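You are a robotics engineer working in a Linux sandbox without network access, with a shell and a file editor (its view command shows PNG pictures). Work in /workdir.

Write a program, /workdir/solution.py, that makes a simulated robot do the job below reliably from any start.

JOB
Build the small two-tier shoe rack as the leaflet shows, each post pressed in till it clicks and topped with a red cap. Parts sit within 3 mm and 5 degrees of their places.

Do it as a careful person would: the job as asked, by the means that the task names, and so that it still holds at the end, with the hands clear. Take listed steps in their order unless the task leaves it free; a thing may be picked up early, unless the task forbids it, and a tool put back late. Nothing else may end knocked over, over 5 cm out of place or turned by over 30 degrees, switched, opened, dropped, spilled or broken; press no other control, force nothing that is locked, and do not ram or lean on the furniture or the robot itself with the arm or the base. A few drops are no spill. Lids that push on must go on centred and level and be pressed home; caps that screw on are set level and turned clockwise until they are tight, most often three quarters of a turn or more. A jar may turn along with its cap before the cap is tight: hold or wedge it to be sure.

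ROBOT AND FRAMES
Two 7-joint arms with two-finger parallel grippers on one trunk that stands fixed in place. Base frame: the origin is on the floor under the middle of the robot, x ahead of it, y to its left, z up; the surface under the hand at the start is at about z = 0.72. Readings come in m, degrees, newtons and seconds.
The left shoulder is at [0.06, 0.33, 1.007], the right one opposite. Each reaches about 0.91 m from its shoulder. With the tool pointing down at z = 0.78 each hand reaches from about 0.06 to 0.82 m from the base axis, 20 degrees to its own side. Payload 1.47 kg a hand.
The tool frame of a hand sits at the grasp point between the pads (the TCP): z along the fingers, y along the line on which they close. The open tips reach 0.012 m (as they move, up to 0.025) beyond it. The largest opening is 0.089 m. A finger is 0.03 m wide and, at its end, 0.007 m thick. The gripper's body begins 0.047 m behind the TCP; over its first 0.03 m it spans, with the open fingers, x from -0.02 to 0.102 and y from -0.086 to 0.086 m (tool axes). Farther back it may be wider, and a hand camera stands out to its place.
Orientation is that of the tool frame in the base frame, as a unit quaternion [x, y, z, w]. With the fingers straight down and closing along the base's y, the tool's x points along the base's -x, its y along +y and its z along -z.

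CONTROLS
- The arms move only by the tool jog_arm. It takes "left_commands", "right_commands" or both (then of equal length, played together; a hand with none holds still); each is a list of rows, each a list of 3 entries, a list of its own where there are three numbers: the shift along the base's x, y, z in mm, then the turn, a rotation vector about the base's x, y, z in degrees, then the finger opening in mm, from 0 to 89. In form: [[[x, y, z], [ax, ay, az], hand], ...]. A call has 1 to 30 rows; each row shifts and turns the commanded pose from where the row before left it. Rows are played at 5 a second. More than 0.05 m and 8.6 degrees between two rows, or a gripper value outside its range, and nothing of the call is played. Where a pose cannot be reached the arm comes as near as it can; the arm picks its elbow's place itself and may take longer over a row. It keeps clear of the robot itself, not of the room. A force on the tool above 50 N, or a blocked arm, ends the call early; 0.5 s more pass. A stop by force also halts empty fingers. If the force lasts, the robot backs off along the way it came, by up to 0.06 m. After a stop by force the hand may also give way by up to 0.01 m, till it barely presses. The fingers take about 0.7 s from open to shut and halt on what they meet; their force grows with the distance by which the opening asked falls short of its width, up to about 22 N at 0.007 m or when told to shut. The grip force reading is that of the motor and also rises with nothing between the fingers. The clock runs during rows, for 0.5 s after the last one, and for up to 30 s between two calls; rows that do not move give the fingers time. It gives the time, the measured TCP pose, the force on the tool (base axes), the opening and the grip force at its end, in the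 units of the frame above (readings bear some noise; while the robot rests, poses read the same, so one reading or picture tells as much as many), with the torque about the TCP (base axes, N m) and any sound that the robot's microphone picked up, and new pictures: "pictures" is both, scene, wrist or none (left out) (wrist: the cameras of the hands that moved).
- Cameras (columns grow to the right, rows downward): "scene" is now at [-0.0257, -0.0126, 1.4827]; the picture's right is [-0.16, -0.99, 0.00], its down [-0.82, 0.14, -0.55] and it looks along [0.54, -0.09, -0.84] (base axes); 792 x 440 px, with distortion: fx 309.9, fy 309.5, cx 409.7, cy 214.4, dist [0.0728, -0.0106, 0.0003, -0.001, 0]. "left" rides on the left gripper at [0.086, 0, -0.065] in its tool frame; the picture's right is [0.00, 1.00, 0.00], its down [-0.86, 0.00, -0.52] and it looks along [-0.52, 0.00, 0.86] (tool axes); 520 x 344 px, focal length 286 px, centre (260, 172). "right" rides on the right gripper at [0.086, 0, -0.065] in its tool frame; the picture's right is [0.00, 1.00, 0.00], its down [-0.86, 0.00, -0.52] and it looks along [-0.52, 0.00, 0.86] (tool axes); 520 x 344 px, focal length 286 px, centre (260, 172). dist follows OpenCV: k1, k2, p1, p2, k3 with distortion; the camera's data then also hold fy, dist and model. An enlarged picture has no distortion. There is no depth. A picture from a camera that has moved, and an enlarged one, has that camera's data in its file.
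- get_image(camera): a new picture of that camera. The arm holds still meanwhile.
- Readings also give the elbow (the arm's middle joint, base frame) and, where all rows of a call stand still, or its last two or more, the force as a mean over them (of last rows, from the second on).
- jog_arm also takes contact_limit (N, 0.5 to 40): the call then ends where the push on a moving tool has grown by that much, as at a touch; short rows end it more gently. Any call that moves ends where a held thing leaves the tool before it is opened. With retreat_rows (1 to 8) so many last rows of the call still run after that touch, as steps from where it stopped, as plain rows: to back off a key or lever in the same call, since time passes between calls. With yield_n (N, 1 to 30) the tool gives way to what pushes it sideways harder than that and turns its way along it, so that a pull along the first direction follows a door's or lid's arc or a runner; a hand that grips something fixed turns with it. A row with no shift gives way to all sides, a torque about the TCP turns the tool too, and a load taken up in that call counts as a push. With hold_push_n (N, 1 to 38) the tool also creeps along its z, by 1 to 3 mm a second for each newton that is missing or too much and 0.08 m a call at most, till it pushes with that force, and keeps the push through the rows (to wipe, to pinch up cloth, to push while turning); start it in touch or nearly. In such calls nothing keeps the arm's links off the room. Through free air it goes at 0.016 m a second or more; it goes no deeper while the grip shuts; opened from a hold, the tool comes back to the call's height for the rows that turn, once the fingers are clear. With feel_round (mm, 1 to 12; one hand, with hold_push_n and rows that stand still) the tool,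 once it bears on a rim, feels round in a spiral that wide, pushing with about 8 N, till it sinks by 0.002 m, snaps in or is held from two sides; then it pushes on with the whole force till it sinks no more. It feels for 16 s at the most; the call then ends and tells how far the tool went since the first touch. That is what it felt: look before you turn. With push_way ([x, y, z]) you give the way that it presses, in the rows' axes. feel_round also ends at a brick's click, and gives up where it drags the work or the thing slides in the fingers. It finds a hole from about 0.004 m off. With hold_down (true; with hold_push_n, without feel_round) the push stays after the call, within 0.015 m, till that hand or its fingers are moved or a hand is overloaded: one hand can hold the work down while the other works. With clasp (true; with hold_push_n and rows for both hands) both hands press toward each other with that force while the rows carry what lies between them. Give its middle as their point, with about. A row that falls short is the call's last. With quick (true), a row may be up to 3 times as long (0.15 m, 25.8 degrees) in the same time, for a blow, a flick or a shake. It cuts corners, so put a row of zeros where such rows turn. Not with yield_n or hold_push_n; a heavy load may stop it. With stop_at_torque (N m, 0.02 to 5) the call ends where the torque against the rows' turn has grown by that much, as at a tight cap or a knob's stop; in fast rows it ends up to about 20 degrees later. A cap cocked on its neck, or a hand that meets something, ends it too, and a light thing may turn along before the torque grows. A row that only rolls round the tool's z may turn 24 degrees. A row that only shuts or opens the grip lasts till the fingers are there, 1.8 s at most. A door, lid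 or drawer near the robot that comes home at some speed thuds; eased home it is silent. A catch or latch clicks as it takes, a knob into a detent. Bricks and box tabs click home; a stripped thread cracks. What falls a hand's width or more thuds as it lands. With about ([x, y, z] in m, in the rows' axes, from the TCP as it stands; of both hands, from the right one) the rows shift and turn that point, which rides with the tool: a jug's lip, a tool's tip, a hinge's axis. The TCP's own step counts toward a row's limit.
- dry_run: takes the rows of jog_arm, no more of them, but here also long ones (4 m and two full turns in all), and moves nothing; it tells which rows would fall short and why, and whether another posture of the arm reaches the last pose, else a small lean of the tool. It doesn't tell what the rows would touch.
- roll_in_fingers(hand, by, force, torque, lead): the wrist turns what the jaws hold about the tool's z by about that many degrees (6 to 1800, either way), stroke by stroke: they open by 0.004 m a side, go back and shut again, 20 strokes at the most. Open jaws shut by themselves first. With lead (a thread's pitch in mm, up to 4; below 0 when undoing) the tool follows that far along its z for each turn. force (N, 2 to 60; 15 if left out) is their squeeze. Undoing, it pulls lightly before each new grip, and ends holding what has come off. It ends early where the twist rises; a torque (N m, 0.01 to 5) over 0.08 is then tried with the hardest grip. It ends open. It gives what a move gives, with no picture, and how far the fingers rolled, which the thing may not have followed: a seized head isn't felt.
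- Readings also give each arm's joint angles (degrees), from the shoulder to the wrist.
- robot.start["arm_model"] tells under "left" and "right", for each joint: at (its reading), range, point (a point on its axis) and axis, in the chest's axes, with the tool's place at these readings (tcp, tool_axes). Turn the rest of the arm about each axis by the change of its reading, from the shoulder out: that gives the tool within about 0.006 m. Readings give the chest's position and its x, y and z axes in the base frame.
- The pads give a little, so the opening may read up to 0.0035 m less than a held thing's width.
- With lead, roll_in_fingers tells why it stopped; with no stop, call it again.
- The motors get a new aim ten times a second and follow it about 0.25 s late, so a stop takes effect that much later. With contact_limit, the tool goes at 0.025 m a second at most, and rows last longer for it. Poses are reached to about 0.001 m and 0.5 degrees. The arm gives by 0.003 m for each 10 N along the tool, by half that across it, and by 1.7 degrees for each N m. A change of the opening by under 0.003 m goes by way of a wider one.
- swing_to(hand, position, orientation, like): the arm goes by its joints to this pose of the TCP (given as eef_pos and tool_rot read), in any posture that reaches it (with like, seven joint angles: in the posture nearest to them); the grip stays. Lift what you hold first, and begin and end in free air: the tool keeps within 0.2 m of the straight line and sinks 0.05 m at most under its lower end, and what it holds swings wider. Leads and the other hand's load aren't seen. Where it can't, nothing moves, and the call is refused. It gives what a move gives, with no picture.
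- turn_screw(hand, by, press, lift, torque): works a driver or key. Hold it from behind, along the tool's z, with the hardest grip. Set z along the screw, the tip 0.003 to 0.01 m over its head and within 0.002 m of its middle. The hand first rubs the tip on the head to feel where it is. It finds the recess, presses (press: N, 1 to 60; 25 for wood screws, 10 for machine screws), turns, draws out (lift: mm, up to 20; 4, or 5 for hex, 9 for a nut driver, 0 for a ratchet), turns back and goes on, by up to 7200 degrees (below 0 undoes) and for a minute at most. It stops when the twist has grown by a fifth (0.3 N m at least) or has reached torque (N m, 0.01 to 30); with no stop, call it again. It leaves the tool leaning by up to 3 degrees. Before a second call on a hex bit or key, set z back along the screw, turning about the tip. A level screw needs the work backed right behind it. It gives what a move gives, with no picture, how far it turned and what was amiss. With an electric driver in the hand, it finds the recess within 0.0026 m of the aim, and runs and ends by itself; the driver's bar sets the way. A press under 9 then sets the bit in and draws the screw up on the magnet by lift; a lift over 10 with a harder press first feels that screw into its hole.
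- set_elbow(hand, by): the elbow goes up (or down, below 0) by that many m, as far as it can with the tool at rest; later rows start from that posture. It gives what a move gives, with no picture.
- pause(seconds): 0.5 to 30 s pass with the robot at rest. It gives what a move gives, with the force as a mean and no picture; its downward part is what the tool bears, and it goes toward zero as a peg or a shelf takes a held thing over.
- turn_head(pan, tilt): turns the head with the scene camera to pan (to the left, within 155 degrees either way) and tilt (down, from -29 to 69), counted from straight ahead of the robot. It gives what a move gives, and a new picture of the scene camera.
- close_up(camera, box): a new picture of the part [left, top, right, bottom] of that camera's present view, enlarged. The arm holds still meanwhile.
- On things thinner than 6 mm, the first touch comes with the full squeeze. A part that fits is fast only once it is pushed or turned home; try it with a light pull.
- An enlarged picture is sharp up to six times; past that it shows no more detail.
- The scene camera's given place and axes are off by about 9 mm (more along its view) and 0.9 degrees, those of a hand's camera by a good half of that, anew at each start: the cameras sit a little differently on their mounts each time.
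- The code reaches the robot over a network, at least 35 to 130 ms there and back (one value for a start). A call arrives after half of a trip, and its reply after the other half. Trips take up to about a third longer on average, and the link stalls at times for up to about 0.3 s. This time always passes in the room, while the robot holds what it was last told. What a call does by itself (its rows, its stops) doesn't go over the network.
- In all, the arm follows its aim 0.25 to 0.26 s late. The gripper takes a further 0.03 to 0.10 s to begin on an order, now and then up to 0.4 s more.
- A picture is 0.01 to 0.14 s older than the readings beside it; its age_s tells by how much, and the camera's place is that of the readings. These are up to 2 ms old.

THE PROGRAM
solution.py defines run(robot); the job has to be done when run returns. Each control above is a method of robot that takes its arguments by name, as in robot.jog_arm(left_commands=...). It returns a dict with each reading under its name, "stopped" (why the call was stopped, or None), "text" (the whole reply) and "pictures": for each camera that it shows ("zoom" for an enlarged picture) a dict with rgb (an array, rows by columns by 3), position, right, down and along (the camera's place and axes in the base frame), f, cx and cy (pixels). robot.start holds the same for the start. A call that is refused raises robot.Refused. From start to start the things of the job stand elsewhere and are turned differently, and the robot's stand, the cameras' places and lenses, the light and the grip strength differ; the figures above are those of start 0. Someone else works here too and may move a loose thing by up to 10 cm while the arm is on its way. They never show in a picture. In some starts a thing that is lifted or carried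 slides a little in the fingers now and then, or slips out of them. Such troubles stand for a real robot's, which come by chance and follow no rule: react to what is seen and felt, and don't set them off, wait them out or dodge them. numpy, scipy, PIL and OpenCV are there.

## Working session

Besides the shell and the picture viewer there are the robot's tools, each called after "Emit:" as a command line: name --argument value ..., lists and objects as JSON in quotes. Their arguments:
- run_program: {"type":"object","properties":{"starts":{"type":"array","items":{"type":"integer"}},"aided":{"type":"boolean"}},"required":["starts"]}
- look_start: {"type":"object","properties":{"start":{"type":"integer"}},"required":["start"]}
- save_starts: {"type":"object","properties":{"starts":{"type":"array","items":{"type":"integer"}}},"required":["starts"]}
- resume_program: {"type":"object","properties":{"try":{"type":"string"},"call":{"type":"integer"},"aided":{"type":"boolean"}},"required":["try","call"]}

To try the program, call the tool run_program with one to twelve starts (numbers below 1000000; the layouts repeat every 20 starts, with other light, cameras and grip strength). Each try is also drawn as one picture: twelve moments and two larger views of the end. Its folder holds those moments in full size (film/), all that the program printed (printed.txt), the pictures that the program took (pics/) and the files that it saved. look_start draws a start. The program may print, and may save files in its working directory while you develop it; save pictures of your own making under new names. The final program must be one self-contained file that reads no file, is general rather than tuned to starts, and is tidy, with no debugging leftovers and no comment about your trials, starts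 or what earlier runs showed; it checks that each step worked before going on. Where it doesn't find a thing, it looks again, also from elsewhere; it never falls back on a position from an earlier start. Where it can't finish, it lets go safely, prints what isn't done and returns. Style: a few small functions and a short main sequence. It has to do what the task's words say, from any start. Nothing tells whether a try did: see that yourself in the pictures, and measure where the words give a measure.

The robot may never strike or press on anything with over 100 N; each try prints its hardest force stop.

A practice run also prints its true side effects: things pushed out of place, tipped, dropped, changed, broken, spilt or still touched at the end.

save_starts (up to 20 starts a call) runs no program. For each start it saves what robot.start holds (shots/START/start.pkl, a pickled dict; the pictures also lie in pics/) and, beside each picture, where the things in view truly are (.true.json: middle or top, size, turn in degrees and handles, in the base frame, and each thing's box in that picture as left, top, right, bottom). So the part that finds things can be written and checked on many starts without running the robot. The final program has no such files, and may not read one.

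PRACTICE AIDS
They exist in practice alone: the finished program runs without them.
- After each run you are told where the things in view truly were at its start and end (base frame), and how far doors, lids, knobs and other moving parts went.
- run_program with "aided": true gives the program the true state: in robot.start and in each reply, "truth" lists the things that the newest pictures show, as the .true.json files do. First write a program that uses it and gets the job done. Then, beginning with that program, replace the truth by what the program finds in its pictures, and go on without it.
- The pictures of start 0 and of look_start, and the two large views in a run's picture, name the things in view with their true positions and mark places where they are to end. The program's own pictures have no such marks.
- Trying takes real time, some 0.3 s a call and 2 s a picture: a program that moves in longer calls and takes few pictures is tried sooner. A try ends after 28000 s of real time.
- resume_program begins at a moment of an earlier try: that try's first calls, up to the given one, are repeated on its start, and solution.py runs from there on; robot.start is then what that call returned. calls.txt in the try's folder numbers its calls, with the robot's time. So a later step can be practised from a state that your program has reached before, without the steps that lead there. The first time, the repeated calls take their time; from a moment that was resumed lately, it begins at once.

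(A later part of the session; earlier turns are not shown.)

```bash
cd /workdir; cat src/1_parts.py src/2_vision.py
```

```text
"""Builds the two-tier shoe rack in the leaflet's order: posts, rails, rods, caps.

Parts are found by fitting their outlines to the pictures. Each is looked at before it is
taken, measured again in the fingers, lowered gently into its place and then checked.
Lengths are in metres, angles in degrees, and a pose is a 4 x 4 matrix.
"""
from contextlib import suppress
from dataclasses import dataclass, field
from functools import cached_property, partial
from itertools import product

import cv2
import numpy as np
from numpy.linalg import inv, norm
from scipy import ndimage
from scipy.spatial.transform import Rotation


class Setback(Exception):
    """A step went wrong in a way that a fresh look and another try may mend."""


# ---------------------------------------------------------------- geometry

X, Y, Z = np.eye(3)


def pose(position=(0, 0, 0), turn=(0, 0, 0)):
    frame = np.eye(4)
    frame[:3, :3] = Rotation.from_rotvec(turn, degrees=True).as_matrix()
    frame[:3, 3] = position
    return frame


def pose_of_axes(position, *axes):
    frame = pose(position)
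    frame[:3, :3] = Rotation.from_matrix(np.column_stack(axes)).as_matrix()
    return frame


def apply(frame, points):
    return np.asarray(points) @ np.swapaxes(frame[..., :3, :3], -1, -2) + frame[..., None, :3, 3]


def shifted(frame, shift):
    moved = frame.copy()
    moved[..., :3, 3] += shift
    return moved


def turn_between(start, end):
    return Rotation.from_matrix(end[:3, :3] @ start[:3, :3].T).as_rotvec(degrees=True)


def distance(one, other):
    return norm(one[:3, 3] - other[:3, 3])


def unit(vectors):
    return vectors / np.maximum(norm(vectors, axis=-1, keepdims=True), 1e-9)


def dot(a, b):
    return (a * b).sum(-1)


def box(xs, ys, zs):
    return np.array(list(product(xs, ys, zs)), float)


def chain(start, end, radius, step=0.012):
    """A row of balls, each as (x, y, z, radius)."""
    centres = np.linspace(start, end, int(norm(np.subtract(end, start)) / step) + 2)
    return np.column_stack([centres, np.full(len(centres), radius)])


def ring(count=24):
    angles = np.linspace(0, 2 * np.pi, count, endpoint=False)
    return np.outer(np.cos(angles), Y) + np.outer(np.sin(angles), Z)


def lathe(*profile):
    """The corners of a body of revolution about x, from (x, radius) pairs."""
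    return np.vstack([x * X + radius * ring() for x, radius in profile])


# ---------------------------------------------------------------- the parts


@dataclass(eq=False)
class Shape:
    """What a camera sees of a thing."""
    pieces: list                                # convex bodies whose outline shows
    blanks: list = field(default_factory=list)  # convex bodies that only hide
    marks: list = field(default_factory=list)   # edges on its faces: (point, tangent, facing)
    colour: str = "dark"


@dataclass(eq=False)
class Kind:
    """A kind of part. Its long axis is x, about its middle."""
    name: str
    shape: Shape
    half: float       # half its length
    radius: float
    width: float      # where it is gripped
    opening: float    # of the fingers, before and after
    pinch: float      # where along x it is gripped
    depth: float      # how far the fingertips go down past that point
    slack: float      # how much less will do where they meet something
    engage: float     # how far it slides into its place
    push: float       # the force that sets it home, N
    heights: tuple    # of its middle over the board as it rests: as delivered, then elsewhere
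    seats: list       # its places, in the lower tier's frame
    round: bool = True


@dataclass(eq=False)
class Part:
    kind: Kind
    pose: np.ndarray

    @property
    def stands(self):
        return abs(self.pose[2, 0]) > 0.9

    @property
    def shape(self):
        return STANDING_POST if self.kind is POST and self.stands else self.kind.shape

    def bodies(self):
        return [apply(self.pose, body) for body in self.shape.pieces + self.shape.blanks]

    def spine(self):
        """Its two ends and its middle."""
        return apply(self.pose, np.outer((-1, 0, 1), self.kind.half * X))

    def balls(self):
        reach = self.kind.half - self.kind.radius / 2
        return chain(*apply(self.pose, [-reach * X, reach * X]), self.kind.radius)


UPRIGHT = pose(turn=-90 * Y)
HALF_TURN = pose(turn=180 * Z)
CORNERS = [(0.105, 0.14), (-0.105, 0.14), (0.105, -0.14), (-0.105, -0.14)]
NOTCHES = (0.066, 0.022, -0.022, -0.066)
NOTCH_HALF = 0.0086
ROD_STEEL = 0.1365  # half the length of a rod between its black tips


def tier_shape():
    """The lower tier, about the point on the board under its middle."""
    bar = np.vstack([box((-0.116, 0.116), (-0.0108, 0.0108), (0.024,)),
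                     box((-0.115, 0.115), (-0.01, 0.01), (0.0012,)),
                     box((-0.1177, 0.1177), (-0.0108, 0.0108), (0.004, 0.0222)),
                     box((-0.116, 0.116), (-0.0126, 0.0126), (0.004, 0.0222))])
    socket = apply(UPRIGHT, lathe((0.022, 0.0127), (0.0413, 0.0127), (0.042, 0.012)))
    return Shape([bar + y * Y for y in (-0.14, 0.14)] + [socket + (x, y, 0) for x, y in CORNERS],
                 [box((x - 0.006, x + 0.006), (-0.128, 0.128), (0.007, 0.019)) for x in NOTCHES])


def post_shape():
    return Shape([lathe((-0.0815, 0.0054), (-0.0795, 0.0074), (-0.0645, 0.0074)),
                  lathe((-0.0645, 0.0114), (-0.0615, 0.0114), (-0.053, 0.0096)),
                  lathe((-0.053, 0.0096), (0.0405, 0.0096)),
                  lathe((0.039, 0.0096), (0.042, 0.0114), (0.0455, 0.0114)),
                  lathe((0.0455, 0.0074), (0.0795, 0.0074), (0.0815, 0.0054))])


def rail_shape():
    """A rail with its notches on top, open towards +y."""
    ends = sorted([-0.118, 0.118] + [x + s * NOTCH_HALF for x in NOTCHES for s in (-1, 1)])
    side, top = 0.0131, 0.0105
    pieces = [box((ends[0], ends[-1]), (-side, side), (-top, -0.003)),
              box((ends[0], ends[-1]), (-side, -0.003), (-top, top))]
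    return Shape(pieces + [box(ends[i:i + 2], (-side, side), (-top, top)) for i in range(0, 10, 2)])


def rod_shape():
    """A steel rod, known by its two black tips."""
    tips = [lathe((s * ROD_STEEL, 0.0063), (s * 0.1417, 0.0063), (s * 0.1427, 0.0053)) for s in (-1, 1)]
    marks = [(s * ROD_STEEL * X + 0.0062 * out, np.cross(out, -s * X), out)
             for s in (-1, 1) for out in ring(32)]
    return Shape(tips, [lathe((-ROD_STEEL, 0.0061), (ROD_STEEL, 0.0061))], marks)


def cap_shape():
    """A cap, open towards -x."""
    return Shape([lathe((-0.0116, 0.0119), (0.0046, 0.0117), (0.0084, 0.0103), (0.0113, 0.001))],
                 colour="red")


TIER = tier_shape()
STANDING_POST = Shape(post_shape().pieces[1:])  # its foot is down a hole
LEAFLET = Shape([box((0, 0.002), (-0.21, 0.21), (0, 0.297))], colour="pale")
POST = Kind("post", post_shape(), half=0.0815, radius=0.0114, width=0.0148, opening=0.036,
            pinch=0.0625, depth=0.015, slack=0.009, engage=0.017, push=9,
            heights=(0.0825, 0.0114, 0.0004),
            seats=[pose((x, y, 0.1065)) @ UPRIGHT for x, y in CORNERS])
RAIL = Kind("rail", rail_shape(), half=0.118, radius=0.013, width=0.026, opening=0.032,
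            pinch=0, depth=0.009, slack=0.012, engage=0.036, push=7,
            heights=(0.0108, -0.0002), round=False,
            seats=[pose((0, 0.14, 0.163), 180 * Z), pose((0, -0.14, 0.163))])
ROD = Kind("rod", rod_shape(), half=0.1427, radius=0.0063, width=0.0122, opening=0.026,
           pinch=0, depth=0.013, slack=0.009, engage=0.014, push=5,
           heights=(0.016, 0.0063, -0.0047),
           seats=[pose((x, 0, 0.1663), 90 * Z) for x in NOTCHES])
CAP = Kind("cap", cap_shape(), half=0.0116, radius=0.012, width=0.0236, opening=0.036,
           pinch=0, depth=0.0095, slack=0.006, engage=0.014, push=10,
           heights=(0.0116, 0.0006),
           seats=[pose((x, y, 0.1855)) @ UPRIGHT for x, y in CORNERS])
STEPS = (POST, RAIL, ROD, CAP)


# ---------------------------------------------------------------- fitting outlines to pictures

EDGE_NOISE = 0.0004


class View:
    """An undistorted picture, its camera's pose, and what spoils parts of it."""

    def __init__(self, picture, mount):
        rgb = picture["rgb"].astype(np.float32)
        self.light = {"dark": cv2.GaussianBlur(rgb.mean(2), (0, 0), 0.8),
                      "red": cv2.GaussianBlur(100 - 100 * redness(rgb), (0, 0), 0.8),
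                      "pale": cv2.GaussianBlur(255 - rgb[..., 2], (0, 0), 0.8)}
        self.colourful = np.ptp(rgb, axis=2) > 0.28 * rgb.max(2) + 10
        self.size = np.array(rgb.shape[1::-1])
        self.focal = picture["f"]
        self.centre = np.array([picture["cx"], picture["cy"]]) - 0.5
        self.given = camera_pose(picture)
        self.pose = self.given @ mount
        self.covered = self.mask([])    # by the robot
        self.cluttered = self.mask([])  # by other parts

    def pixels(self, points):
        """Where points of the camera's frame show."""
        return self.centre + self.focal * points[..., :2] / np.maximum(points[..., 2:], 0.01)

    def project(self, points):
        return self.pixels((points - self.pose[:3, 3]) @ self.pose[:3, :3])

    def point_at(self, pixel, height):
        ray = self.pose[:3, :3] @ np.append((pixel - self.centre) / self.focal, 1)
        return self.pose[:3, 3] + ray * (height - self.pose[2, 3]) / ray[2]

    def mask(self, outlines, grow=0):
        mask = np.zeros(self.size[::-1], np.uint8)
        for corners in outlines:
            hull = cv2.convexHull(np.clip(corners * 16, -1e7, 1e7).astype(np.int32))
            cv2.fillConvexPoly(mask, hull, 1, shift=4)
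        return cv2.dilate(mask, np.ones((2 * grow + 1,) * 2, np.uint8))

    def shows(self, points):
        """Whether these points lie in the picture with nothing known in the way."""
        return not sample(self.covered | self.cluttered, self.project(points), 1).any()

    def mask_of(self, bodies, grow=2):
        ahead = [b for b in bodies if ((b - self.pose[:3, 3]) @ self.pose[:3, 2]).max() > 0.01]
        return self.mask([self.project(body) for body in ahead], grow)

    @cached_property
    def darkness(self):
        """How much darker each spot is than the ground around it, from 0 to 1."""
        width = int(0.09 * self.focal / (self.pose[2, 3] - 0.7)) | 1
        grey = self.light["dark"] + 1
        ground = cv2.morphologyEx(grey, cv2.MORPH_CLOSE, np.ones((width, width), np.uint8))
        return 1 - grey / ground

    @cached_property
    def edge_maps(self):
        """For each of 16 directions, how steeply the picture turns lighter that way near by."""
        down, right = np.gradient(np.log(self.light["dark"] + 15))
        steep, angle = np.hypot(down, right), np.arctan2(down, right)
        width = 2 * round(0.0025 * self.focal / (self.pose[2, 3] - 0.65)) + 1
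        return np.array([cv2.dilate(steep * (np.cos(angle - way) > 0.94), np.ones((width, width)))
                         for way in np.arange(16) * np.pi / 8])


def camera_pose(picture):
    return pose_of_axes(picture["position"], picture["right"], picture["down"], picture["along"])


def redness(rgb):
    red, green, blue = np.moveaxis(rgb, -1, 0)
    return (red - np.maximum(green, blue)) / (red + 12)


def sample(image, pixels, outside=0, order=0):
    return ndimage.map_coordinates(image, [pixels[..., 1], pixels[..., 0]], order=order,
                                   cval=outside)


def hull_samples(corners, pixels, spacing=3):
    """Evenly spaced points on a convex body's outline, with their outward normals."""
    first = cv2.convexHull(pixels.astype(np.float32), returnPoints=False)[:, 0]
    second = np.roll(first, -1)
    sides = pixels[second] - pixels[first]
    run = np.append(0, np.cumsum(norm(sides, axis=1)))
    spacing = max(spacing, run[-1] / 400)
    steps = np.arange(spacing / 2, run[-1], spacing)
    k = np.searchsorted(run, steps) - 1
    share = ((steps - run[k]) / np.diff(run)[k])[:, None]
    points = corners[first[k]] * (1 - share) + corners[second[k]] * share
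    return points, unit(sides[k, ::-1] * (1, -1))


def visible_edges(shape, view, seen):
    """The shape's points on edges that should show, and their normals to the light side."""
    def shows(points):
        return view.pixels(apply(seen, points))

    points, normals = map(np.vstack, zip(*[hull_samples(p, shows(p)) for p in shape.pieces]))
    spoilt = view.mask([shows(body) for body in shape.pieces + shape.blanks])
    if shape.colour == "dark":
        spoilt |= view.cluttered
    free = sample(spoilt, shows(points) + 2.5 * normals, 1) == 0
    points, normals = points[free], normals[free]
    if shape.marks:
        at, tangent, facing = np.swapaxes(np.array(shape.marks, float), 0, 1)
        front = dot(unit(facing), unit(inv(seen)[:3, 3] - at)) > 0.2
        along = unit(shows(at + 1e-4 * tangent) - shows(at))
        points = np.vstack([points, at[front]])
        normals = np.vstack([normals, along[front, ::-1] * (-1, 1)])
    pixels = shows(points)
    inside = (pixels > 4).all(1) & (pixels < view.size - 5).all(1)
    keep = inside & (sample(view.covered, pixels, 1) == 0)
    return points[keep], normals[keep]


@dataclass
class Edges:
    """Points of a shape and the picture's edges that were matched to them."""
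    points: np.ndarray
    normals: np.ndarray
    pixels: np.ndarray
    scale: np.ndarray     # metres a pixel
    strength: np.ndarray  # of the step in brightness; 0 where there is none

    def misfit(self, view, seen):
        return dot(view.pixels(apply(seen, self.points)) - self.pixels, self.normals) * self.scale


def match_edges(shape, view, seen, reach):
    """Finds, within reach of each edge of the shape, the best step from dark to light."""
    points, normals = visible_edges(shape, view, seen)
    placed = apply(seen, points)
    pixels, scale = view.pixels(placed), placed[:, 2] / view.focal
    span = np.clip(reach / np.median(scale), 2.5, 80) if len(points) else 2.5
    offsets = np.arange(-span - 1.5, span + 1.6, 0.5)
    lines = pixels[:, None] + offsets[:, None] * normals[:, None]
    profile = sample(view.light[shape.colour], lines, np.nan, order=1)
    slope = np.nan_to_num((profile[:, 3:] - profile[:, :-3]) / (profile[:, 3:] + 15))
    offsets = (offsets[3:] + offsets[:-3]) / 2
    peak = (slope[:, 1:-1] >= slope[:, :-2]) & (slope[:, 1:-1] >= slope[:, 2:])
    merit = peak * slope[:, 1:-1] * np.exp(-0.5 * (offsets[1:-1] / span) ** 2)
    rows, k = np.arange(len(points)), merit.argmax(1) + 1
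    rise = np.nan_to_num(profile[:, 3:] - profile[:, :-3])
    a, b, c = (rise[rows, k + i] for i in (-1, 0, 1))
    offset = offsets[k] + 0.25 * np.clip((a - c) / np.minimum(a - 2 * b + c, -1e-6), -4, 4)
    strength = np.where(merit[rows, k - 1] > 0.035, slope[rows, k], 0)
    return Edges(points, normals, pixels + offset[:, None] * normals, scale, strength)


def align(shape, views, model, slack, reaches, matched=None):
    """Finds the unknowns for which model(unknowns), the shape's pose in each camera, fits best.

    Each round matches edges within its reach; the first uses those given as matched, if any.
    """
    values, ones = np.zeros(len(slack)), np.eye(len(slack))
    for reach in reaches:
        found = matched or [match_edges(shape, view, seen, reach)
                            for view, seen in zip(views, model(values * slack))]
        matched = None
        worth = np.concatenate([(e.strength > 0) * min(1, 40 / max(len(e.scale), 1)) for e in found])

        def misfits(guess):
            return np.concatenate([edges.misfit(view, seen) for edges, view, seen
                                   in zip(found, views, model(guess * slack))]) / EDGE_NOISE

        for _ in range(3):
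            now = misfits(values)
            slopes = np.array([(misfits(values + 1e-3 * one) - now) / 1e-3 for one in ones])
            weighted = slopes * worth / (1 + (now * EDGE_NOISE * 4 / reach) ** 2)
            values = values - np.linalg.solve(weighted @ slopes.T + ones, weighted @ now + values)
    return values * slack


def support(shape, frame, views, among=None):
    """The share of the shape's visible edges, or of those picked, that the pictures bear out."""
    agree = []
    for view in views:
        seen = inv(view.pose) @ frame
        edges = match_edges(shape, view, seen, 0.002)
        close = abs(edges.misfit(view, seen)) < np.maximum(0.0008, edges.scale)
        score = close * np.minimum(edges.strength / 0.05, 1)
        agree += list(score[among(edges)] if among else score)
    return sum(agree) / max(len(agree), 6 if among else 12)


def nudge(values):
    return pose(values[:3], values[3:6])


def fit(shape, start, views, slack, axes=None, reaches=(0.008, 0.004, 0.002, 0.0012)):
    """Refines a pose. The slack is three shifts and three turns, in the given axes."""
    axes = pose(start[:3, 3]) if axes is None else axes
    held, cameras = inv(axes) @ start, [inv(view.pose) @ axes for view in views]

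    def model(values):
        moved = nudge(values) @ held
        return [camera @ moved for camera in cameras]

    return axes @ nudge(align(shape, views, model, np.array(slack), reaches)) @ held


def best_fit(shape, starts, views, slack, enough=0.8, **options):
    """Fits from one start after another until one is good. Gives the best pose and its support."""
    best = None, -1
    for start in starts:
        frame = fit(shape, start, views, slack, **options)
        best = max(best, (frame, support(shape, frame, views)), key=lambda found: found[1])
        if best[1] >= enough:
            break
    return best


# ---------------------------------------------------------------- searching pictures


def grid(middle, half_x, half_y, height, step=0.003):
    xs, ys = (np.arange(-half, half, step) for half in (half_x, half_y))
    return box(xs + middle[0], ys + middle[1], (height,))


def edge_score(view, points, tangent, outward, clear=0.14):
    """For each row of points, how clearly the picture turns lighter outward across it, 0 to 1."""
    pixels = view.project(points)
    step, out = (view.project(points + 1e-3 * way[:, None]) - pixels for way in (tangent, outward))
    normal = step[..., ::-1] * (1, -1)
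    normal *= np.sign(dot(normal, out))[..., None]
    way = np.round(np.arctan2(normal[..., 1], normal[..., 0]) * 8 / np.pi) % 16
    steep = ndimage.map_coordinates(view.edge_maps, [way, pixels[..., 1], pixels[..., 0]], order=0)
    return np.minimum(steep / clear, 1).mean(1)


def stick_scores(kind, view, middles, stance):
    """How well the picture's edges show the flanks and the ends of sticks with these middles."""
    corners = np.vstack(Part(kind, shifted(stance, -stance[:3, 3])).bodies())
    axis, sight = np.tile(stance[:3, 0], (len(middles), 1)), middles - view.pose[:3, 3]
    side = unit(np.cross(axis, sight))
    tip, facing = unit(np.cross(sight, side)), np.cross(axis, side)
    along = np.outer(np.linspace(-0.8, 0.8, 12), kind.half * axis[0])

    def line(out, sign):
        points = middles + out * side * (out * side @ corners.T).max(1, keepdims=True)
        return edge_score(view, points[:, None] + along, axis, sign * side,
                          0.07 if kind is ROD else 0.14)

    def end(outward):
        corner = corners[(outward @ corners.T).argmax(1)]
        points = middles + corner - dot(corner, side)[:, None] * side
        return edge_score(view, points[:, None], side, outward)

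    ends = [end(tip), end(-tip)]
    if kind is not ROD:
        return (line(1, 1) + line(-1, -1)) / 2, np.mean(ends, axis=0)
    # On shiny steel any two edges count that run all along it, and so do the tips' inner ends.
    lines = np.sort([line(out, sign) for out in (-1, 0, 1) for sign in (1, -1)], axis=0)
    ends += [edge_score(view, (middles + s * ROD_STEEL * axis + kind.radius * facing)[:, None],
                        side, -s * axis) for s in (1, -1)]
    return lines[-2:].mean(0), np.mean(ends, axis=0)


def stick_guesses(kind, view, middles, stances, count):
    """The likeliest poses of a stick with dark ends, from its possible middles and orientations."""
    dark = np.uint8((view.darkness > 0.3) & (view.covered == 0) & (view.cluttered == 0))
    scored = []
    for stance in stances:
        spots, axis = middles, stance[:3, 0]
        for end in (1, -1):
            tips = spots + end * (kind.half - 0.003) * axis + 0.006 * (1 - axis[2]) * Z
            spots = spots[sample(dark, view.project(tips)) > 0]
        if len(spots):
            flanks, ends = stick_scores(kind, view, spots, stance)
            scores = flanks * ends if kind is ROD else 0.8 * flanks + 0.2 * ends
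            scored += [(scores[k], shifted(stance, spots[k])) for k in np.flatnonzero(scores > 0.45)]
    guesses = []
    for _, frame in sorted(scored, key=lambda entry: -entry[0]):
        if all(distance(frame, other) > 0.02 for other in guesses):
            guesses.append(frame)
        if len(guesses) == count:
            break
    return guesses


def belief(part, view):
    """How sure it is that a part fitted to a view is real; over 0.5 it is taken to be."""
    kind, share = part.kind, support(part.shape, part.pose, [view])
    if kind is CAP:
        return share + 0.1
    if kind is ROD:
        return share * stick_scores(ROD, view, part.pose[None, :3, 3], part.pose)[0][0] - 0.1
    inside = view.mask_of(part.bodies(), 0) > 0
    shown = inside & (view.covered == 0) & (view.cluttered == 0)
    if (shown.sum() <= 0.5 * inside.sum() or np.percentile(view.darkness[shown], 25) < 0.2
            or view.colourful[shown].mean() > 0.5):
        return 0
    return min(share, support(part.shape, part.pose, [view],
                              lambda edges: abs(edges.points[:, 0]) > 0.75 * kind.half))


def red_guesses(view, height):
    """The middles of red blobs of a cap's size."""
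    red = (view.light["red"] < 58) & (view.covered == 0)
    _, _, stats, centres = cv2.connectedComponentsWithStats(red.astype(np.uint8))
    spots = []
    for (_, _, width, tall, area), centre in zip(stats[1:], centres[1:]):
        spot = view.point_at(centre, height)
        size = np.sqrt(area) * ((spot - view.pose[:3, 3]) @ view.pose[:3, 2]) / view.focal
        if 0.009 < size < 0.042 and area > 0.3 * max(width, tall) ** 2:
            spots.append(spot)
    return spots


def cap_end_agrees(frame, view):
    """Whether the end of a cap that faces the camera shows a dark bore just if it should."""
    facing = frame[:3, 0] @ unit(view.pose[:3, 3] - frame[:3, 3])
    bore, rim = (np.median(sample(view.light["dark"], view.project(apply(frame, lathe((x, radius))))))
                 for x, radius in [(np.sign(facing) * CAP.half, r) for r in (0.005, 0.0095)])
    return abs(facing) < 0.3 or (bore < 0.7 * rim) == (facing < 0)


def notch_evidence(frame, views):
    """How much more uneven a rail's top looks where its notches should be than opposite them."""
    lines = np.array([[box(x + np.linspace(-0.011, 0.011, 23), (y,), (0.0105,)) for x in NOTCHES]
                      for y in (0.0075, -0.0075)])
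    evidence = []
    for view in views:
        pixels = view.project(apply(frame, lines))
        uneven = np.ptp(np.log(sample(view.light["dark"], pixels, order=1) + 15), axis=-1)
        evidence += list((uneven[0] - uneven[1])[sample(view.covered, pixels, 1).max((0, 2)) == 0])
    return np.median(evidence) if len(evidence) > 1 else 0


def refit(part, views, board):
    """The loose part as these views show it, and its support. It takes two to tell its height."""
    kind, frames, stereo = part.kind, [part.pose], len(views) > 1

    def fitted(start, rise):
        lean, turn = (0.3, 0.1) if Part(kind, start).stands else (1.5, 4 if kind is not CAP else 20)
        return fit(part.shape, start, views, (0.01, 0.01, rise, lean, lean, turn))

    def merit(frame):
        if kind is CAP:
            return (support(kind.shape, frame, views) + 0.03 * frame[2, 0]
                    + 0.25 * sum(cap_end_agrees(frame, view) for view in views))
        return notch_evidence(frame, views)

    if kind is RAIL:
        frames.append(part.pose @ HALF_TURN)
    if kind is CAP and stereo:
        stances = [UPRIGHT, inv(UPRIGHT)] + [pose(turn=yaw * Z) for yaw in range(0, 360, 30)]
        frames = [shifted(stance, part.pose[:3, 3]) for stance in stances]
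    frame = max((fitted(start, 0.01 if stereo else 0.0002) for start in frames), key=merit)
    drop = min((frame[2, 3] - board - height for height in kind.heights), key=abs)
    if stereo and abs(drop) < 0.002:
        frame = fitted(shifted(frame, -drop * Z), 0.0002)
    return Part(kind, frame), support(part.shape, frame, views)
```

```bash
cd /workdir; cat src/3_arms.py src/4_bench.py
```

```text
# ---------------------------------------------------------------- the arms

SIDES = {"left": 1, "right": -1}
DOWN = pose(turn=180 * Y)
HAND_CAMERA = pose_of_axes((0.086, 0, -0.065), Y, (-0.856, 0, -0.517), (-0.517, 0, 0.856))
UPPER_ARM, FOREARM, WRIST_OFFSET, TOOL_LENGTH = 0.2977, 0.3511, 0.076, 0.247
WIDE_OPEN = 0.089
REST_JOINTS = [-20, -30, -28, 127, -14, 80, 18]


def tool_turn(yaw, tilt=0):
    """Fingers down, turned about the vertical, then tilted towards the camera's side."""
    return pose(turn=yaw * Z) @ DOWN @ pose(turn=tilt * Y)


def finger_boxes(opening):
    """The fingers as boxes in the tool's frame, each as its x, y and z ranges."""
    gap, tip = opening / 2, 0.025 - 0.013 * (opening / WIDE_OPEN) ** 3
    steps = [(0.015, 0.008, tip - 0.02, tip), (0.015, 0.02, -0.03, tip - 0.02),
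             (0.02, 0.042, -0.06, tip - 0.04)]
    return [((-half, half), sorted((s * gap, s * (gap + thick))), (top, end))
            for half, thick, top, end in steps for s in (-1, 1)]


def hand_boxes(opening):
    return finger_boxes(opening) + [((-0.025, 0.025), (-0.066, 0.066), (-0.1, -0.045)),
                                    ((-0.043, 0.043), (-0.058, 0.058), (-0.3, -0.1)),
                                    ((-0.062, -0.03), (-0.02, 0.02), (-0.15, -0.08)),
                                    ((0.03, 0.107), (-0.025, 0.025), (-0.125, -0.044))]


def box_gaps(frames, boxes, balls):
    """For each frame, the least gap between its boxes and the balls."""
    boxes = np.array(boxes, np.float32)
    local = abs(apply(inv(frames), balls[:, :3]).astype(np.float32)[:, :, None] - boxes.mean(2))
    beyond = local - np.ptp(boxes, axis=2) / 2
    gaps = norm(np.maximum(beyond, 0), axis=-1) + np.minimum(beyond.max(-1), 0)
    return (gaps.min(2) - balls[:, 3]).min(1)


class Rig:
    """The robot, its latest readings, and how its cameras truly sit on their mounts."""

    def __init__(self, robot):
        self.robot = robot
        self.readings = dict(robot.start)
        self.pictures = dict(robot.start["pictures"])
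        self.mounts = {camera: pose() for camera in ("scene", *SIDES)}
        self.hands = [Hand(self, side) for side in SIDES]
        self.sounds = []

    def call(self, control, **arguments):
        try:
            reply = getattr(self.robot, control)(**arguments)
        except self.robot.Refused as reason:
            raise Setback(f"{control} was refused ({reason})") from reason
        self.readings.update(reply)
        self.pictures.update(reply.get("pictures") or {})
        self.sounds.append(str(reply.get("heard", "")))
        return reply

    def view(self, camera, points):
        """A new picture, enlarged as far as it can be with these points in it."""
        whole = dict(self.pictures[camera])
        if camera in SIDES:
            frame = self.hand(camera).pose @ HAND_CAMERA
            whole.update(zip(("right", "down", "along", "position"), frame[:3].T))
        wide = View(whole, self.mounts[camera])
        pixels = np.clip(wide.project(np.asarray(points)), 0, wide.size)
        half = np.clip(np.max((np.ptp(pixels, axis=0) + 16) / wide.size), 1 / 6, 1) * wide.size / 2
        middle = np.clip((pixels.min(0) + pixels.max(0)) / 2, half, wide.size - half)
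        corners = np.round([*(middle - half), *(middle + half)], 1).tolist()
        view = View(self.call("close_up", camera=camera, box=corners)["pictures"]["zoom"],
                    self.mounts[camera])
        view.camera = camera
        hands = [self.hand(camera)] if camera in SIDES else self.hands
        view.covered = view.mask_of([b for hand in hands for b in hand.bodies(camera in SIDES)], 3)
        return view

    def hand(self, side):
        return next(hand for hand in self.hands if hand.side == side)


class Hand:
    """One arm: its geometry and its plain moves."""

    def __init__(self, rig, side):
        self.rig, self.side, self.sign = rig, side, SIDES[side]
        chest = pose_of_axes(rig.readings["chest position"], *rig.readings["chest axes"])
        self.shoulder = apply(chest, [rig.readings["arm_model"][side]["point"][0]])[0]
        self.rest = shifted(tool_turn(180 + 60 * self.sign), (0.25, 0.62 * self.sign, 1.05))
        self.asked = WIDE_OPEN

    def reading(self, name):
        return np.array(self.rig.readings[f"{self.side}_{name}"])

    @property
    def pose(self):
        turn = Rotation.from_quat(self.reading("tool_rot")).as_rotvec(degrees=True)
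        return pose(self.reading("eef_pos"), turn)

    def bodies(self, fingers_only):
        opening = float(self.reading("opening"))
        boxes = finger_boxes(opening) if fingers_only else hand_boxes(opening)
        bodies = [apply(self.pose, box(*ranges)) for ranges in boxes]
        if not fingers_only:
            ball = lathe((-0.05, 0.02), (-0.02, 0.05), (0.02, 0.05), (0.05, 0.02))
            wrist, elbow = self.posture(self.pose)[0], self.reading("elbow")
            outside = unit(np.cross(wrist - elbow, np.cross(elbow - self.shoulder, wrist - elbow)))
            bodies += [np.vstack([ball + wrist, ball + joint])
                       for joint in (apply(self.pose, [-TOOL_LENGTH * Z]), elbow + 0.085 * outside)]
        return bodies

    def posture(self, tools):
        """For tool poses: the wrist's place, the reach to spare, and the last joint's twist."""
        along = tools[..., :3, 2]
        flange = tools[..., :3, 3] - TOOL_LENGTH * along
        level = unit((flange - self.shoulder) * (1, 1, 0))
        outward = unit(level - dot(level, along)[..., None] * along)
        wrist = flange - WRIST_OFFSET * outward
        spare = UPPER_ARM + FOREARM - norm(wrist - self.shoulder, axis=-1)
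        twist = np.arctan2(dot(outward, tools[..., :3, 1]), dot(outward, tools[..., :3, 0]))
        return wrist, spare, np.degrees(twist)

    def route(self, targets, step=0.04):
        """The poses from here through the targets, turning the way that the wrist allows."""
        poses, twist = [self.pose], self.sign * self.reading("joint angles")[6]
        for end in targets:
            start, turn = poses[-1], turn_between(poses[-1], end)

            def leg(count, spin):
                shares = np.linspace(0, 1, count + 1)[:, None]
                turns = (Rotation.from_rotvec(shares * spin * Z, degrees=True)
                         * Rotation.from_rotvec(shares * turn, degrees=True))
                frames = np.tile(start, (count + 1, 1, 1))
                frames[:, :3, :3] = turns.as_matrix() @ start[:3, :3]
                return shifted(frames, shares * (end[:3, 3] - start[:3, 3]))

            twists = np.unwrap(self.posture(leg(24, 0))[2], period=360)
            twist += twists[-1] - twists[0]
            spin = -360 * np.sign(twist) if abs(twist) > 184 else 0
            twist += spin
            fine = leg(24, spin)
            angle = sum(norm(turn_between(a, b)) for a, b in zip(fine, fine[1:]))
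            poses += list(leg(int(max(distance(start, end) / step, angle / 7.5)) + 1, spin)[1:])
        return np.array(poses)

    def play(self, rows, **limits):
        """Plays rows of (shift, turn). Tells whether they all ran."""
        rows = [[(1000 * np.array(shift)).tolist(), np.array(turn, float).tolist(), 1000 * self.asked]
                for shift, turn in rows]
        return not any(self.rig.call("jog_arm", **{f"{self.side}_commands": rows[k:k + 30]},
                                     **limits)["stopped"] for k in range(0, len(rows), 30))

    def move(self, *targets, step=0.04):
        """Goes through the targets. Tells whether it arrived."""
        poses = self.route(targets, step)
        self.play([(b[:3, 3] - a[:3, 3], turn_between(a, b)) for a, b in zip(poses, poses[1:])])
        return distance(self.pose, poses[-1]) < 0.012 and norm(turn_between(self.pose, poses[-1])) < 4

    def settle(self, target):
        """Goes to a pose near by and takes out what error is left."""
        self.move(target, step=0.02)
        for _ in range(3):
            now = self.pose
            shift, turn = target[:3, 3] - now[:3, 3], turn_between(now, target)
            if norm(shift) < 0.0006 and norm(turn) < 0.2:
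                return
            self.move(shifted(pose(turn=0.7 * turn) @ shifted(now, -now[:3, 3]),
                              now[:3, 3] + 0.7 * shift))
        if distance(self.pose, target) > 0.004:
            raise Setback("the hand did not get where it should")

    def lower(self, drop, force, step):
        """Goes straight down until it feels this force. Tells whether it got all the way."""
        count = int(drop / step) + 1
        return self.play([(-drop / count * Z, 0 * Z)] * count, contact_limit=force)

    def press(self, force, slide=0 * Z, **feeling):
        """Presses down with this force for a moment. Tells whether the hand sank meanwhile."""
        height = self.pose[2, 3]
        self.play([(slide / 6, 0 * Z)] * 6, hold_push_n=force, push_way=[0, 0, -1], **feeling)
        return self.pose[2, 3] < height - 0.005

    def fingers(self, opening):
        self.asked = opening
        self.play([(0 * Z, 0 * Z)] * 2)

    def holds(self, kind):
        return kind.width - 0.0035 < self.reading("opening") < 2 * kind.radius + 0.0035

    def unfold(self):
        """Swings to the resting pose, with the elbow up and the wrist untwisted."""
        if abs(self.reading("joint angles") - REST_JOINTS).max() > 15:
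            with suppress(Setback):  # the arm can work on in the posture that it has
                self.rig.call("swing_to", hand=self.side, position=self.rest[:3, 3].tolist(),
                              orientation=Rotation.from_matrix(self.rest[:3, :3]).as_quat().tolist(),
                              like=REST_JOINTS)


# ---------------------------------------------------------------- what is where

BOARD_HEIGHT = 0.731
FLAT_SLACK = (0.01, 0.01, 0.0002, 0.05, 0.05, 3)
LYING = [pose(turn=yaw * Z) for yaw in range(0, 180, 2)]


class Bench:
    """The rack as far as it is built, the loose parts and the leaflet."""

    def __init__(self, rig):
        self.rig = rig
        self.rack = None     # the lower tier's pose
        self.origin = None   # its pose when first seen
        self.leaflet = None
        self.built = []      # (kind, index of its seat)
        self.loose = []
        self.refuted = []    # finds that a close look did not bear out

    @property
    def board(self):
        return self.rack[2, 3]

    def open_seats(self, kind):
        return [k for k in range(len(kind.seats)) if (kind, k) not in self.built]

    def next_seat(self):
        """The first open seat in the leaflet's order, as (kind, index), or None."""
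        return next(((kind, k) for kind in STEPS for k in self.open_seats(kind)), None)

    def built_parts(self):
        return [Part(kind, self.rack @ kind.seats[k]) for kind, k in self.built]

    def rack_shape(self):
        shape = Shape(list(TIER.pieces), list(TIER.blanks))
        for kind, k in self.built:
            bodies = shape.pieces if kind in (POST, RAIL) else shape.blanks
            bodies += Part(kind, kind.seats[k]).bodies()
        return shape

    def rack_bodies(self):
        shape = self.rack_shape()
        return [apply(self.rack, body) for body in shape.pieces + shape.blanks]

    def leaflet_bodies(self):
        return [] if self.leaflet is None else [apply(self.leaflet, LEAFLET.pieces[0])]

    def note_clutter(self, view, but=None, rack=True):
        """Marks where other known things show in the view."""
        bodies = [body for part in self.loose if part is not but for body in part.bodies()]
        view.cluttered = view.mask_of(bodies + (self.rack_bodies() if rack else []), 1)
        return view

    def balls(self, but=None):
        """Everything that a hand must keep clear of."""
        tier = [chain((-0.108, y, 0.012), (0.108, y, 0.012), 0.013) for y in (-0.14, 0.14)]
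        tier += [chain((x, -0.13, 0.013), (x, 0.13, 0.013), 0.006, 0.02) for x in NOTCHES]
        tier += [[(x, y, 0.03, 0.013)] for x, y in CORNERS]
        groups = [(self.rack, np.vstack(tier))]
        if self.leaflet is not None:
            groups += [(self.leaflet, chain((0.005, -0.205, z), (0.005, 0.205, z), 0.016, 0.03))
                       for z in np.linspace(0.01, 0.29, 10)]
        balls = [np.column_stack([apply(frame, b[:, :3]), b[:, 3]]) for frame, b in groups]
        return np.vstack(balls + [part.balls() for part in self.built_parts() + self.loose
                                  if part is not but])

    def area(self, sideways=(-0.62, 0.56)):
        """The corners of the space in which parts may lie, or of a stretch of it."""
        return apply(self.origin, np.vstack([box((-0.27, 0.34), sideways, (0,)),
                                             box((0.2,), np.clip(sideways, -0.42, 0.2), (0.17,))]))

    def find_rack(self, view, middles):
        """Finds the lower tier in a view by its two dark bars."""
        height = middles[0, 2] - 0.012
        bars = [bar if bar[0, 0] > 0 else bar @ HALF_TURN
                for bar in stick_guesses(RAIL, view, middles, LYING, 8)]
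        guesses = [shifted(bar @ pose(0.14 * side * Y), (height - bar[2, 3]) * Z)
                   for bar in bars for side in (-1, 1)]
        shape, best = self.rack_shape(), 0.5
        for guess in guesses:
            frame = fit(shape, guess, [view], (0.01, 0.01, 0.01, 1, 1, 3))
            share = min(support(shape, frame, [view], lambda edges: edges.points[:, 1] * side > 0)
                        for side in (-1, 1))
            if share > best:
                yaw = np.degrees(np.arctan2(frame[1, 0], frame[0, 0]))
                self.rack, best = pose((*frame[:2, 3], height), yaw * Z), share
        return best > 0.5

    def follow_rack(self, views):
        """Updates the rack's pose, in case it was moved. The first view is the scene camera's."""
        starts = [self.rack @ pose((x, y, 0)) for x, y in product((0, 0.012, -0.012), repeat=2)]
        frame, share = best_fit(self.rack_shape(), starts, views, FLAT_SLACK)
        if share > 0.55:
            self.rack = frame
            return share
        views[0].cluttered = views[0].mask([])
        if not self.find_rack(views[0], grid(self.rack[:2, 3], 0.2, 0.32, self.board + 0.012)):
            raise Setback("the rack is not to be seen")
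        self.rack = fit(self.rack_shape(), self.rack, views, FLAT_SLACK)
        return support(self.rack_shape(), self.rack, views)

    def calibrate(self, views, mount_slack, rack_slack, reaches, matched=None):
        """Fits the rack's pose and the mounts of the cameras named in mount_slack together."""
        cameras = list(mount_slack)

        def mount(values, camera):
            change = values[6 + 6 * cameras.index(camera):] if camera in cameras else np.zeros(6)
            return self.rig.mounts[camera] @ nudge(change)

        def model(values):
            rack = self.rack @ nudge(values)
            return [inv(view.given @ mount(values, view.camera)) @ rack for view in views]

        slack = np.concatenate([rack_slack] + [np.repeat(mount_slack[c], 3) for c in cameras])
        values = align(self.rack_shape(), views, model, slack, reaches, matched)
        self.rack = self.rack @ nudge(values)
        self.rig.mounts = {camera: mount(values, camera) for camera in self.rig.mounts}
        for view in views:
            view.pose = view.given @ self.rig.mounts[view.camera]
        return min(np.median([support(self.rack_shape(), self.rack, [view]) for view in views
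                              if view.camera == camera]) for camera in cameras)

    def rack_edges(self, view):
        """The rack's edges in a view whose camera may be well off its given place."""
        shifts = sorted(product(0.016 * np.arange(-3, 4), repeat=2), key=norm)
        frame, _ = best_fit(self.rack_shape(), [self.rack @ pose((x, y, 0)) for x, y in shifts],
                            [view], (0.01, 0.01, 0.01, 1, 1, 2), 0.7)
        return match_edges(self.rack_shape(), view, inv(view.pose) @ frame, 0.002)

    def find_leaflet(self, view):
        """Finds the leaflet that leans behind the rack."""
        starts = [self.rack @ pose((x, y, -0.011), yaw * Z) @ pose(turn=27 * Y)
                  for yaw, x, y in product((0, 9, -9), (0.19, 0.15, 0.23),
                                           (0, -0.04, 0.04, -0.08, 0.08, -0.12, 0.12))]
        frame, share = best_fit(LEAFLET, starts, [view], (0.03, 0.03, 0.001, 0.1, 2, 6), 0.9,
                                reaches=(0.03, 0.015, 0.008, 0.004, 0.002))
        self.leaflet = frame if share > 0.3 else starts[0]

    def survey(self, view):
        """Checks the loose parts that the view should show, and searches it for the missing ones."""
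        view.covered |= view.mask_of(self.leaflet_bodies(), 1)
        for part in list(self.loose) if view.camera == "scene" else []:
            if self.note_clutter(view, but=part).shows(part.spine()):
                part.pose = fit(part.shape, part.pose, [view], FLAT_SLACK)
                if belief(part, view) < 0.6:
                    self.loose.remove(part)
        searches = [(POST, [UPRIGHT], 0), (RAIL, LYING, 0), (ROD, LYING, 0), (CAP, [UPRIGHT], 0),
                    (POST, LYING, 1), (ROD, LYING, 1)]
        for kind, stances, level in searches:
            while self.missing(kind) > 0:
                if not self.find_parts(kind, self.note_clutter(view), stances, kind.heights[level]):
                    break

    def missing(self, kind):
        return len(self.open_seats(kind)) - len(self.loose_parts(kind))

    def loose_parts(self, kind):
        return [part for part in self.loose if part.kind is kind]

    def find_parts(self, kind, view, stances, height):
        """Adds the parts of a kind that fit the view well. Tells whether there were any."""
        low, high = self.area().min(0)[:2], self.area().max(0)[:2]
        if kind is CAP:
            view.covered |= view.mask_of([body for part in self.built_parts() if part.kind is CAP
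                                          for body in part.bodies()], 4)
            guesses = [shifted(UPRIGHT, spot) for spot in red_guesses(view, self.board + height)
                       if (low < spot[:2]).all() and (spot[:2] < high).all()]
        else:
            middles = grid((low + high) / 2, *(high - low) / 2, self.board + height)
            middles = middles[sample(view.covered, view.project(middles), 1) == 0]
            guesses = stick_guesses(kind, view, middles, stances, 16)
        parts = [refit(Part(kind, guess), [view], self.board)[0] for guess in guesses]
        count = len(self.loose)
        for part in sorted(parts, key=lambda part: -belief(part, view)):
            doubts = sum(other.kind is kind and distance(other.pose, part.pose) < 0.015
                         for other in self.refuted)
            if (self.missing(kind) > 0 and doubts < 2 and not self.collides(part)
                    and belief(part, self.note_clutter(view)) > 0.5):
                self.loose.append(part)
        return len(self.loose) > count

    def seated(self, kind, seat, views):
        """How well the views bear out that a seat is filled."""
        built, self.built = self.built, [entry for entry in self.built if entry != (kind, seat)]
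        views = [self.note_clutter(view, rack=kind is not CAP) for view in views]
        self.built = built
        frame = fit(kind.shape, self.rack @ kind.seats[seat], views, (0.0003,) * 3 + (0.2,) * 3,
                    reaches=(0.002, 0.0012))
        if kind is RAIL and notch_evidence(frame, views) < 0:
            return 0
        return support(kind.shape, frame, views)

    def collides(self, part):
        """Whether the part would lie within another one."""
        mine, others = part.balls(), self.balls(but=part)
        gaps = norm(mine[:, None, :3] - others[:, :3], axis=-1) - mine[:, None, 3] - others[:, 3]
        return gaps.min() < -0.008
```

```bash
cd /workdir; cat src/5_plan.py
```

```text
# ---------------------------------------------------------------- choosing grasps and ways

TRAVEL_HEIGHT = 0.215  # of the lowest point of a hand, over the board
SPINS = [pose(turn=angle * X) for angle in range(0, 360, 15)]


def grasps(part, board):
    """Tool poses from which the part can be gripped, each with a cost for being off its middle."""
    kind, axis = part.kind, part.pose[:3, 0]
    yaws, tilts, rolls, shifts = range(0, 360, 15), (0, 12, 24, -12, -24), (0,), (0,)
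    if abs(axis[2]) < 0.7:
        yaws = np.degrees(np.arctan2(axis[1], axis[0])) + np.array([0, 180])
        tilts += (36, 44, 52, 60) * (kind in (POST, CAP))
        rolls += (10, -10, 20, -20) * (kind is ROD)
        shifts += (0.02, -0.02) * (kind is RAIL)
    fingers = np.vstack([box(*ranges) for ranges in finger_boxes(kind.opening)[:2]])
    tools, costs = [], []
    for yaw, tilt, roll, shift in product(yaws, tilts, rolls, shifts):
        pinch = apply(part.pose, [(kind.pinch + shift) * X])[0]
        tool = shifted(tool_turn(yaw, tilt) @ pose(turn=roll * X), pinch) @ pose(-0.013 * Z)
        tips = apply(tool, fingers * (1, 0, 1))[:, 2].min()
        lift = max(pinch[2] - kind.depth - tips, board + 0.002 - apply(tool, fingers)[:, 2].min())
        tools.append(shifted(tool, lift * (Z - tool[:3, 1] * tool[2, 1])))
        costs.append(20 * abs(shift))
    return np.array(tools), np.array(costs)


def centred(grip):
    """A part's pose in the tool's frame once the pads have centred it and squared it up."""
    along, across = unit(grip[:3, 0] * (1, 0, 1)), np.copysign(1, grip[1, 1]) * Y
    return pose_of_axes(grip[:3, 3] * (1, 0, 1), along, across, np.cross(along, across))


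def equivalents(kind, frames):
    """The poses in which a part of this kind fills these places equally well."""
    turns = SPINS if kind.round else [pose()]
    if kind is ROD:
        turns = turns + [HALF_TURN @ turn for turn in turns]
    return np.array([frame @ turn for frame in frames for turn in turns])


@dataclass
class Plan:
    cost: float
    hand: Hand
    part: Part
    grasp: np.ndarray


class Planner:
    """Weighs tool poses by reach, tilt, twist and the room around the hand."""

    def __init__(self, bench):
        self.bench = bench
        self.variety = 0  # grows with each setback, so that the next try goes another way
        self.chance = np.random.default_rng(0)

    def whim(self, count):
        return self.variety * self.chance.random(count)

    def high_enough(self, tools):
        """How far tool poses must rise to pass over the rack."""
        corners = np.vstack([box(*ranges) for ranges in hand_boxes(0.04)])
        return self.bench.board + TRAVEL_HEIGHT - apply(tools, corners)[..., 2].min(-1)

    def ways_out(self, tools, kind, slanted):
        """For each pose, the one just clear of the part's seat, and the one at travel height."""
        clear = shifted(tools, (kind.engage + 0.008) * Z)
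        away = tools[..., :3, 2] / np.minimum(tools[..., 2:3, 2], -0.3) if slanted else Z
        return clear, shifted(clear, np.maximum(self.high_enough(clear), 0)[..., None] * away)

    def room(self, hand, tools, opening, balls):
        """The least gap around the hand and the forearm in each pose."""
        boxes = hand_boxes(opening)
        corners = np.vstack([box(*ranges) for ranges in boxes[4:]])
        over_board = apply(tools, corners)[..., 2].min(-1) - self.bench.board - 0.008
        wrist = hand.posture(tools)[0]
        forearm = np.stack([wrist + share * (hand.shoulder + 0.15 * Z - wrist)
                            for share in (0, 0.12, 0.24)], axis=1)
        tall = balls[balls[:, 2] > self.bench.board + 0.02]
        beside = (norm(forearm[:, :, None] - tall[:, :3], axis=-1) - tall[:, 3]).min((1, 2)) - 0.06
        return np.minimum.reduce([box_gaps(tools, boxes, balls), over_board, beside])

    def costs(self, hand, stages, opening, balls):
        """The cost of each option, given as poses at its stages; infinite where it can't be done."""
        _, spare, twist = hand.posture(stages)
        tilt = np.degrees(np.arccos(np.clip(-stages[0, :, 2, 2], -1, 1)))
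        spare, folded, cost = spare.min(0), spare.max(0), np.full(stages.shape[1], np.inf)
        fine = (spare > 0.006) & (folded < 0.505) & (tilt < 62)
        if fine.any():
            room = np.min([self.room(hand, tools[fine], opening, balls) for tools in stages], axis=0)
            cost[fine] = np.where(room > -0.005, 2 * np.maximum(1 - room / 0.012, 0) ** 2, np.inf)
        strain = np.maximum(1 - spare / 0.035, 0) ** 2 + np.maximum((folded - 0.46) / 0.045, 0) ** 2
        return cost + tilt / 40 + strain - 0.4 * spare + 0.2 + 0.7 * (twist[0] / 180) ** 6

    def approaches(self, hand, tools, kind, balls):
        """For each tool pose its cost and the poses on the better way out."""
        options = []
        for slanted in (False, True):
            clear, high = self.ways_out(tools, kind, slanted)
            stages = np.array([tools, clear, (2 * clear + high) / 3, (clear + 2 * high) / 3, high])
            options.append((self.costs(hand, stages, kind.opening, balls) + 0.05 * slanted, high))
            if options[0][0].min() < 0.6 and len(tools) > 1:
                break
        costs, highs = (np.array(values) for values in zip(*options))
        return costs.min(0), clear, highs[costs.argmin(0), np.arange(len(tools))]

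    def landing(self, hand, part, grip, goals, near=None):
        """The best tool pose that puts the part at one of the goals: cost, pose, clear, high."""
        tools = goals @ inv(grip)
        tools = tools[tools[:, 2, 2] < -0.45]
        if not len(tools):
            return np.inf, None, None, None
        costs, clear, high = self.approaches(hand, tools, part.kind, self.bench.balls(but=part))
        if near is not None:
            costs = costs + [norm(turn_between(near, tool)) / 60 for tool in tools]
        best = costs.argmin()
        return costs[best], tools[best], clear[best], high[best]

    def plan(self, parts, goals, hands):
        """The best way to bring one of the parts to one of the goals, or None."""
        options = []
        for hand, part in product(hands, parts):
            tools, extra = grasps(part, self.bench.board)
            extra = extra + 1.5 * distance(part.pose, goals[0]) + self.whim(len(tools))
            costs = extra + self.approaches(hand, tools, part.kind, self.bench.balls(but=part))[0]
            options += [Plan(cost, hand, part, tool) for cost, tool in zip(costs, tools)
                        if np.isfinite(cost)]
        best, weighed = None, {}
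        for option in sorted(options, key=lambda option: option.cost):
            if best and option.cost > best.cost:
                break
            grip = inv(option.grasp) @ option.part.pose
            key = (option.hand, *np.round(grip[:3, 0], 1), *np.round(grip[:3, 3], 2))
            if key not in weighed:
                weighed[key] = self.landing(option.hand, option.part, grip, goals)[0]
            option.cost += weighed[key]
            if option.cost < (best.cost if best else np.inf):
                best = option
        return best

    def viewpoints(self, hand, point, part=None, standoff=0.3, unlike=()):
        """Tool poses at travel height whose camera looks at the point, with their costs."""
        cameras = np.array([tool_turn(yaw, tilt) @ HAND_CAMERA
                            for yaw in range(0, 360, 30) for tilt in (-12, 0, 15, 30)])
        sight = cameras[:, :3, 2]
        tools = shifted(cameras, point - cameras[:, :3, 3] - standoff * sight) @ inv(HAND_CAMERA)
        tools = shifted(tools, np.maximum(self.high_enough(tools), 0)[:, None] * sight / sight[:, 2:])
        balls = self.bench.balls(part)
        costs = self.costs(hand, tools[None], WIDE_OPEN, balls + (0, 0, 0, 0.01))
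        slant = np.degrees(np.arccos(-sight[:, 2]))
        for view in unlike:
            costs += 4 * (sight @ unit(point - view.pose[:3, 3]) > 0.92)
        for weight, length in ((1, standoff + 0.01), (0.5, 0.5)) if part is not None else ():
            line = [((-0.008, 0.008), (-0.008, 0.008), (0, length))]
            costs += weight * (box_gaps(tools @ HAND_CAMERA, line, balls) < 0.004)
        if part is not None and part.kind is POST and part.stands:
            costs += np.maximum(30 - slant, 0) / 8
        elif part is not None and part.kind is CAP or standoff > 0.3:
            costs += slant / 25
        return tools, costs + self.whim(len(tools))

    def way(self, hand, end, load=None):
        """Targets that bring the hand, and its load, safely to the end."""
        start, balls = hand.pose, self.bench.balls(but=load and load.part)
        vias = [(*apply(self.bench.rack, [(x, y, 0)])[0, :2], max(start[2, 3], end[2, 3]) + up)
                for up in (0, 0.07, 0.14) for x in (0, -0.2, 0.06) for y in (0, -0.24, 0.24)]
        ways = sorted(([shifted(tool, via - tool[:3, 3]) for tool in (start, end)] + [end]
                       for via in vias),
                      key=lambda way: distance(start, way[0]) + distance(way[0], end))
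        best = -np.inf, None
        for way in [[end]] + ways:
            poses = hand.route(way, 0.02)
            gaps = self.room(hand, poses, float(hand.reading("opening")), balls)
            if load:
                kind = load.part.kind
                body = [((-kind.half, kind.half), *[(-kind.radius, kind.radius)] * 2)]
                gaps = np.minimum(gaps, box_gaps(poses @ load.grip, body, balls))
            margins = np.minimum(gaps, hand.posture(poses)[1] + 0.012)
            best = max(best, (margins.min(), way), key=lambda option: option[0])
            if best[0] > min(0.018, margins[0] - 0.003, margins[-1] - 0.003):
                break
        return best[1]
```

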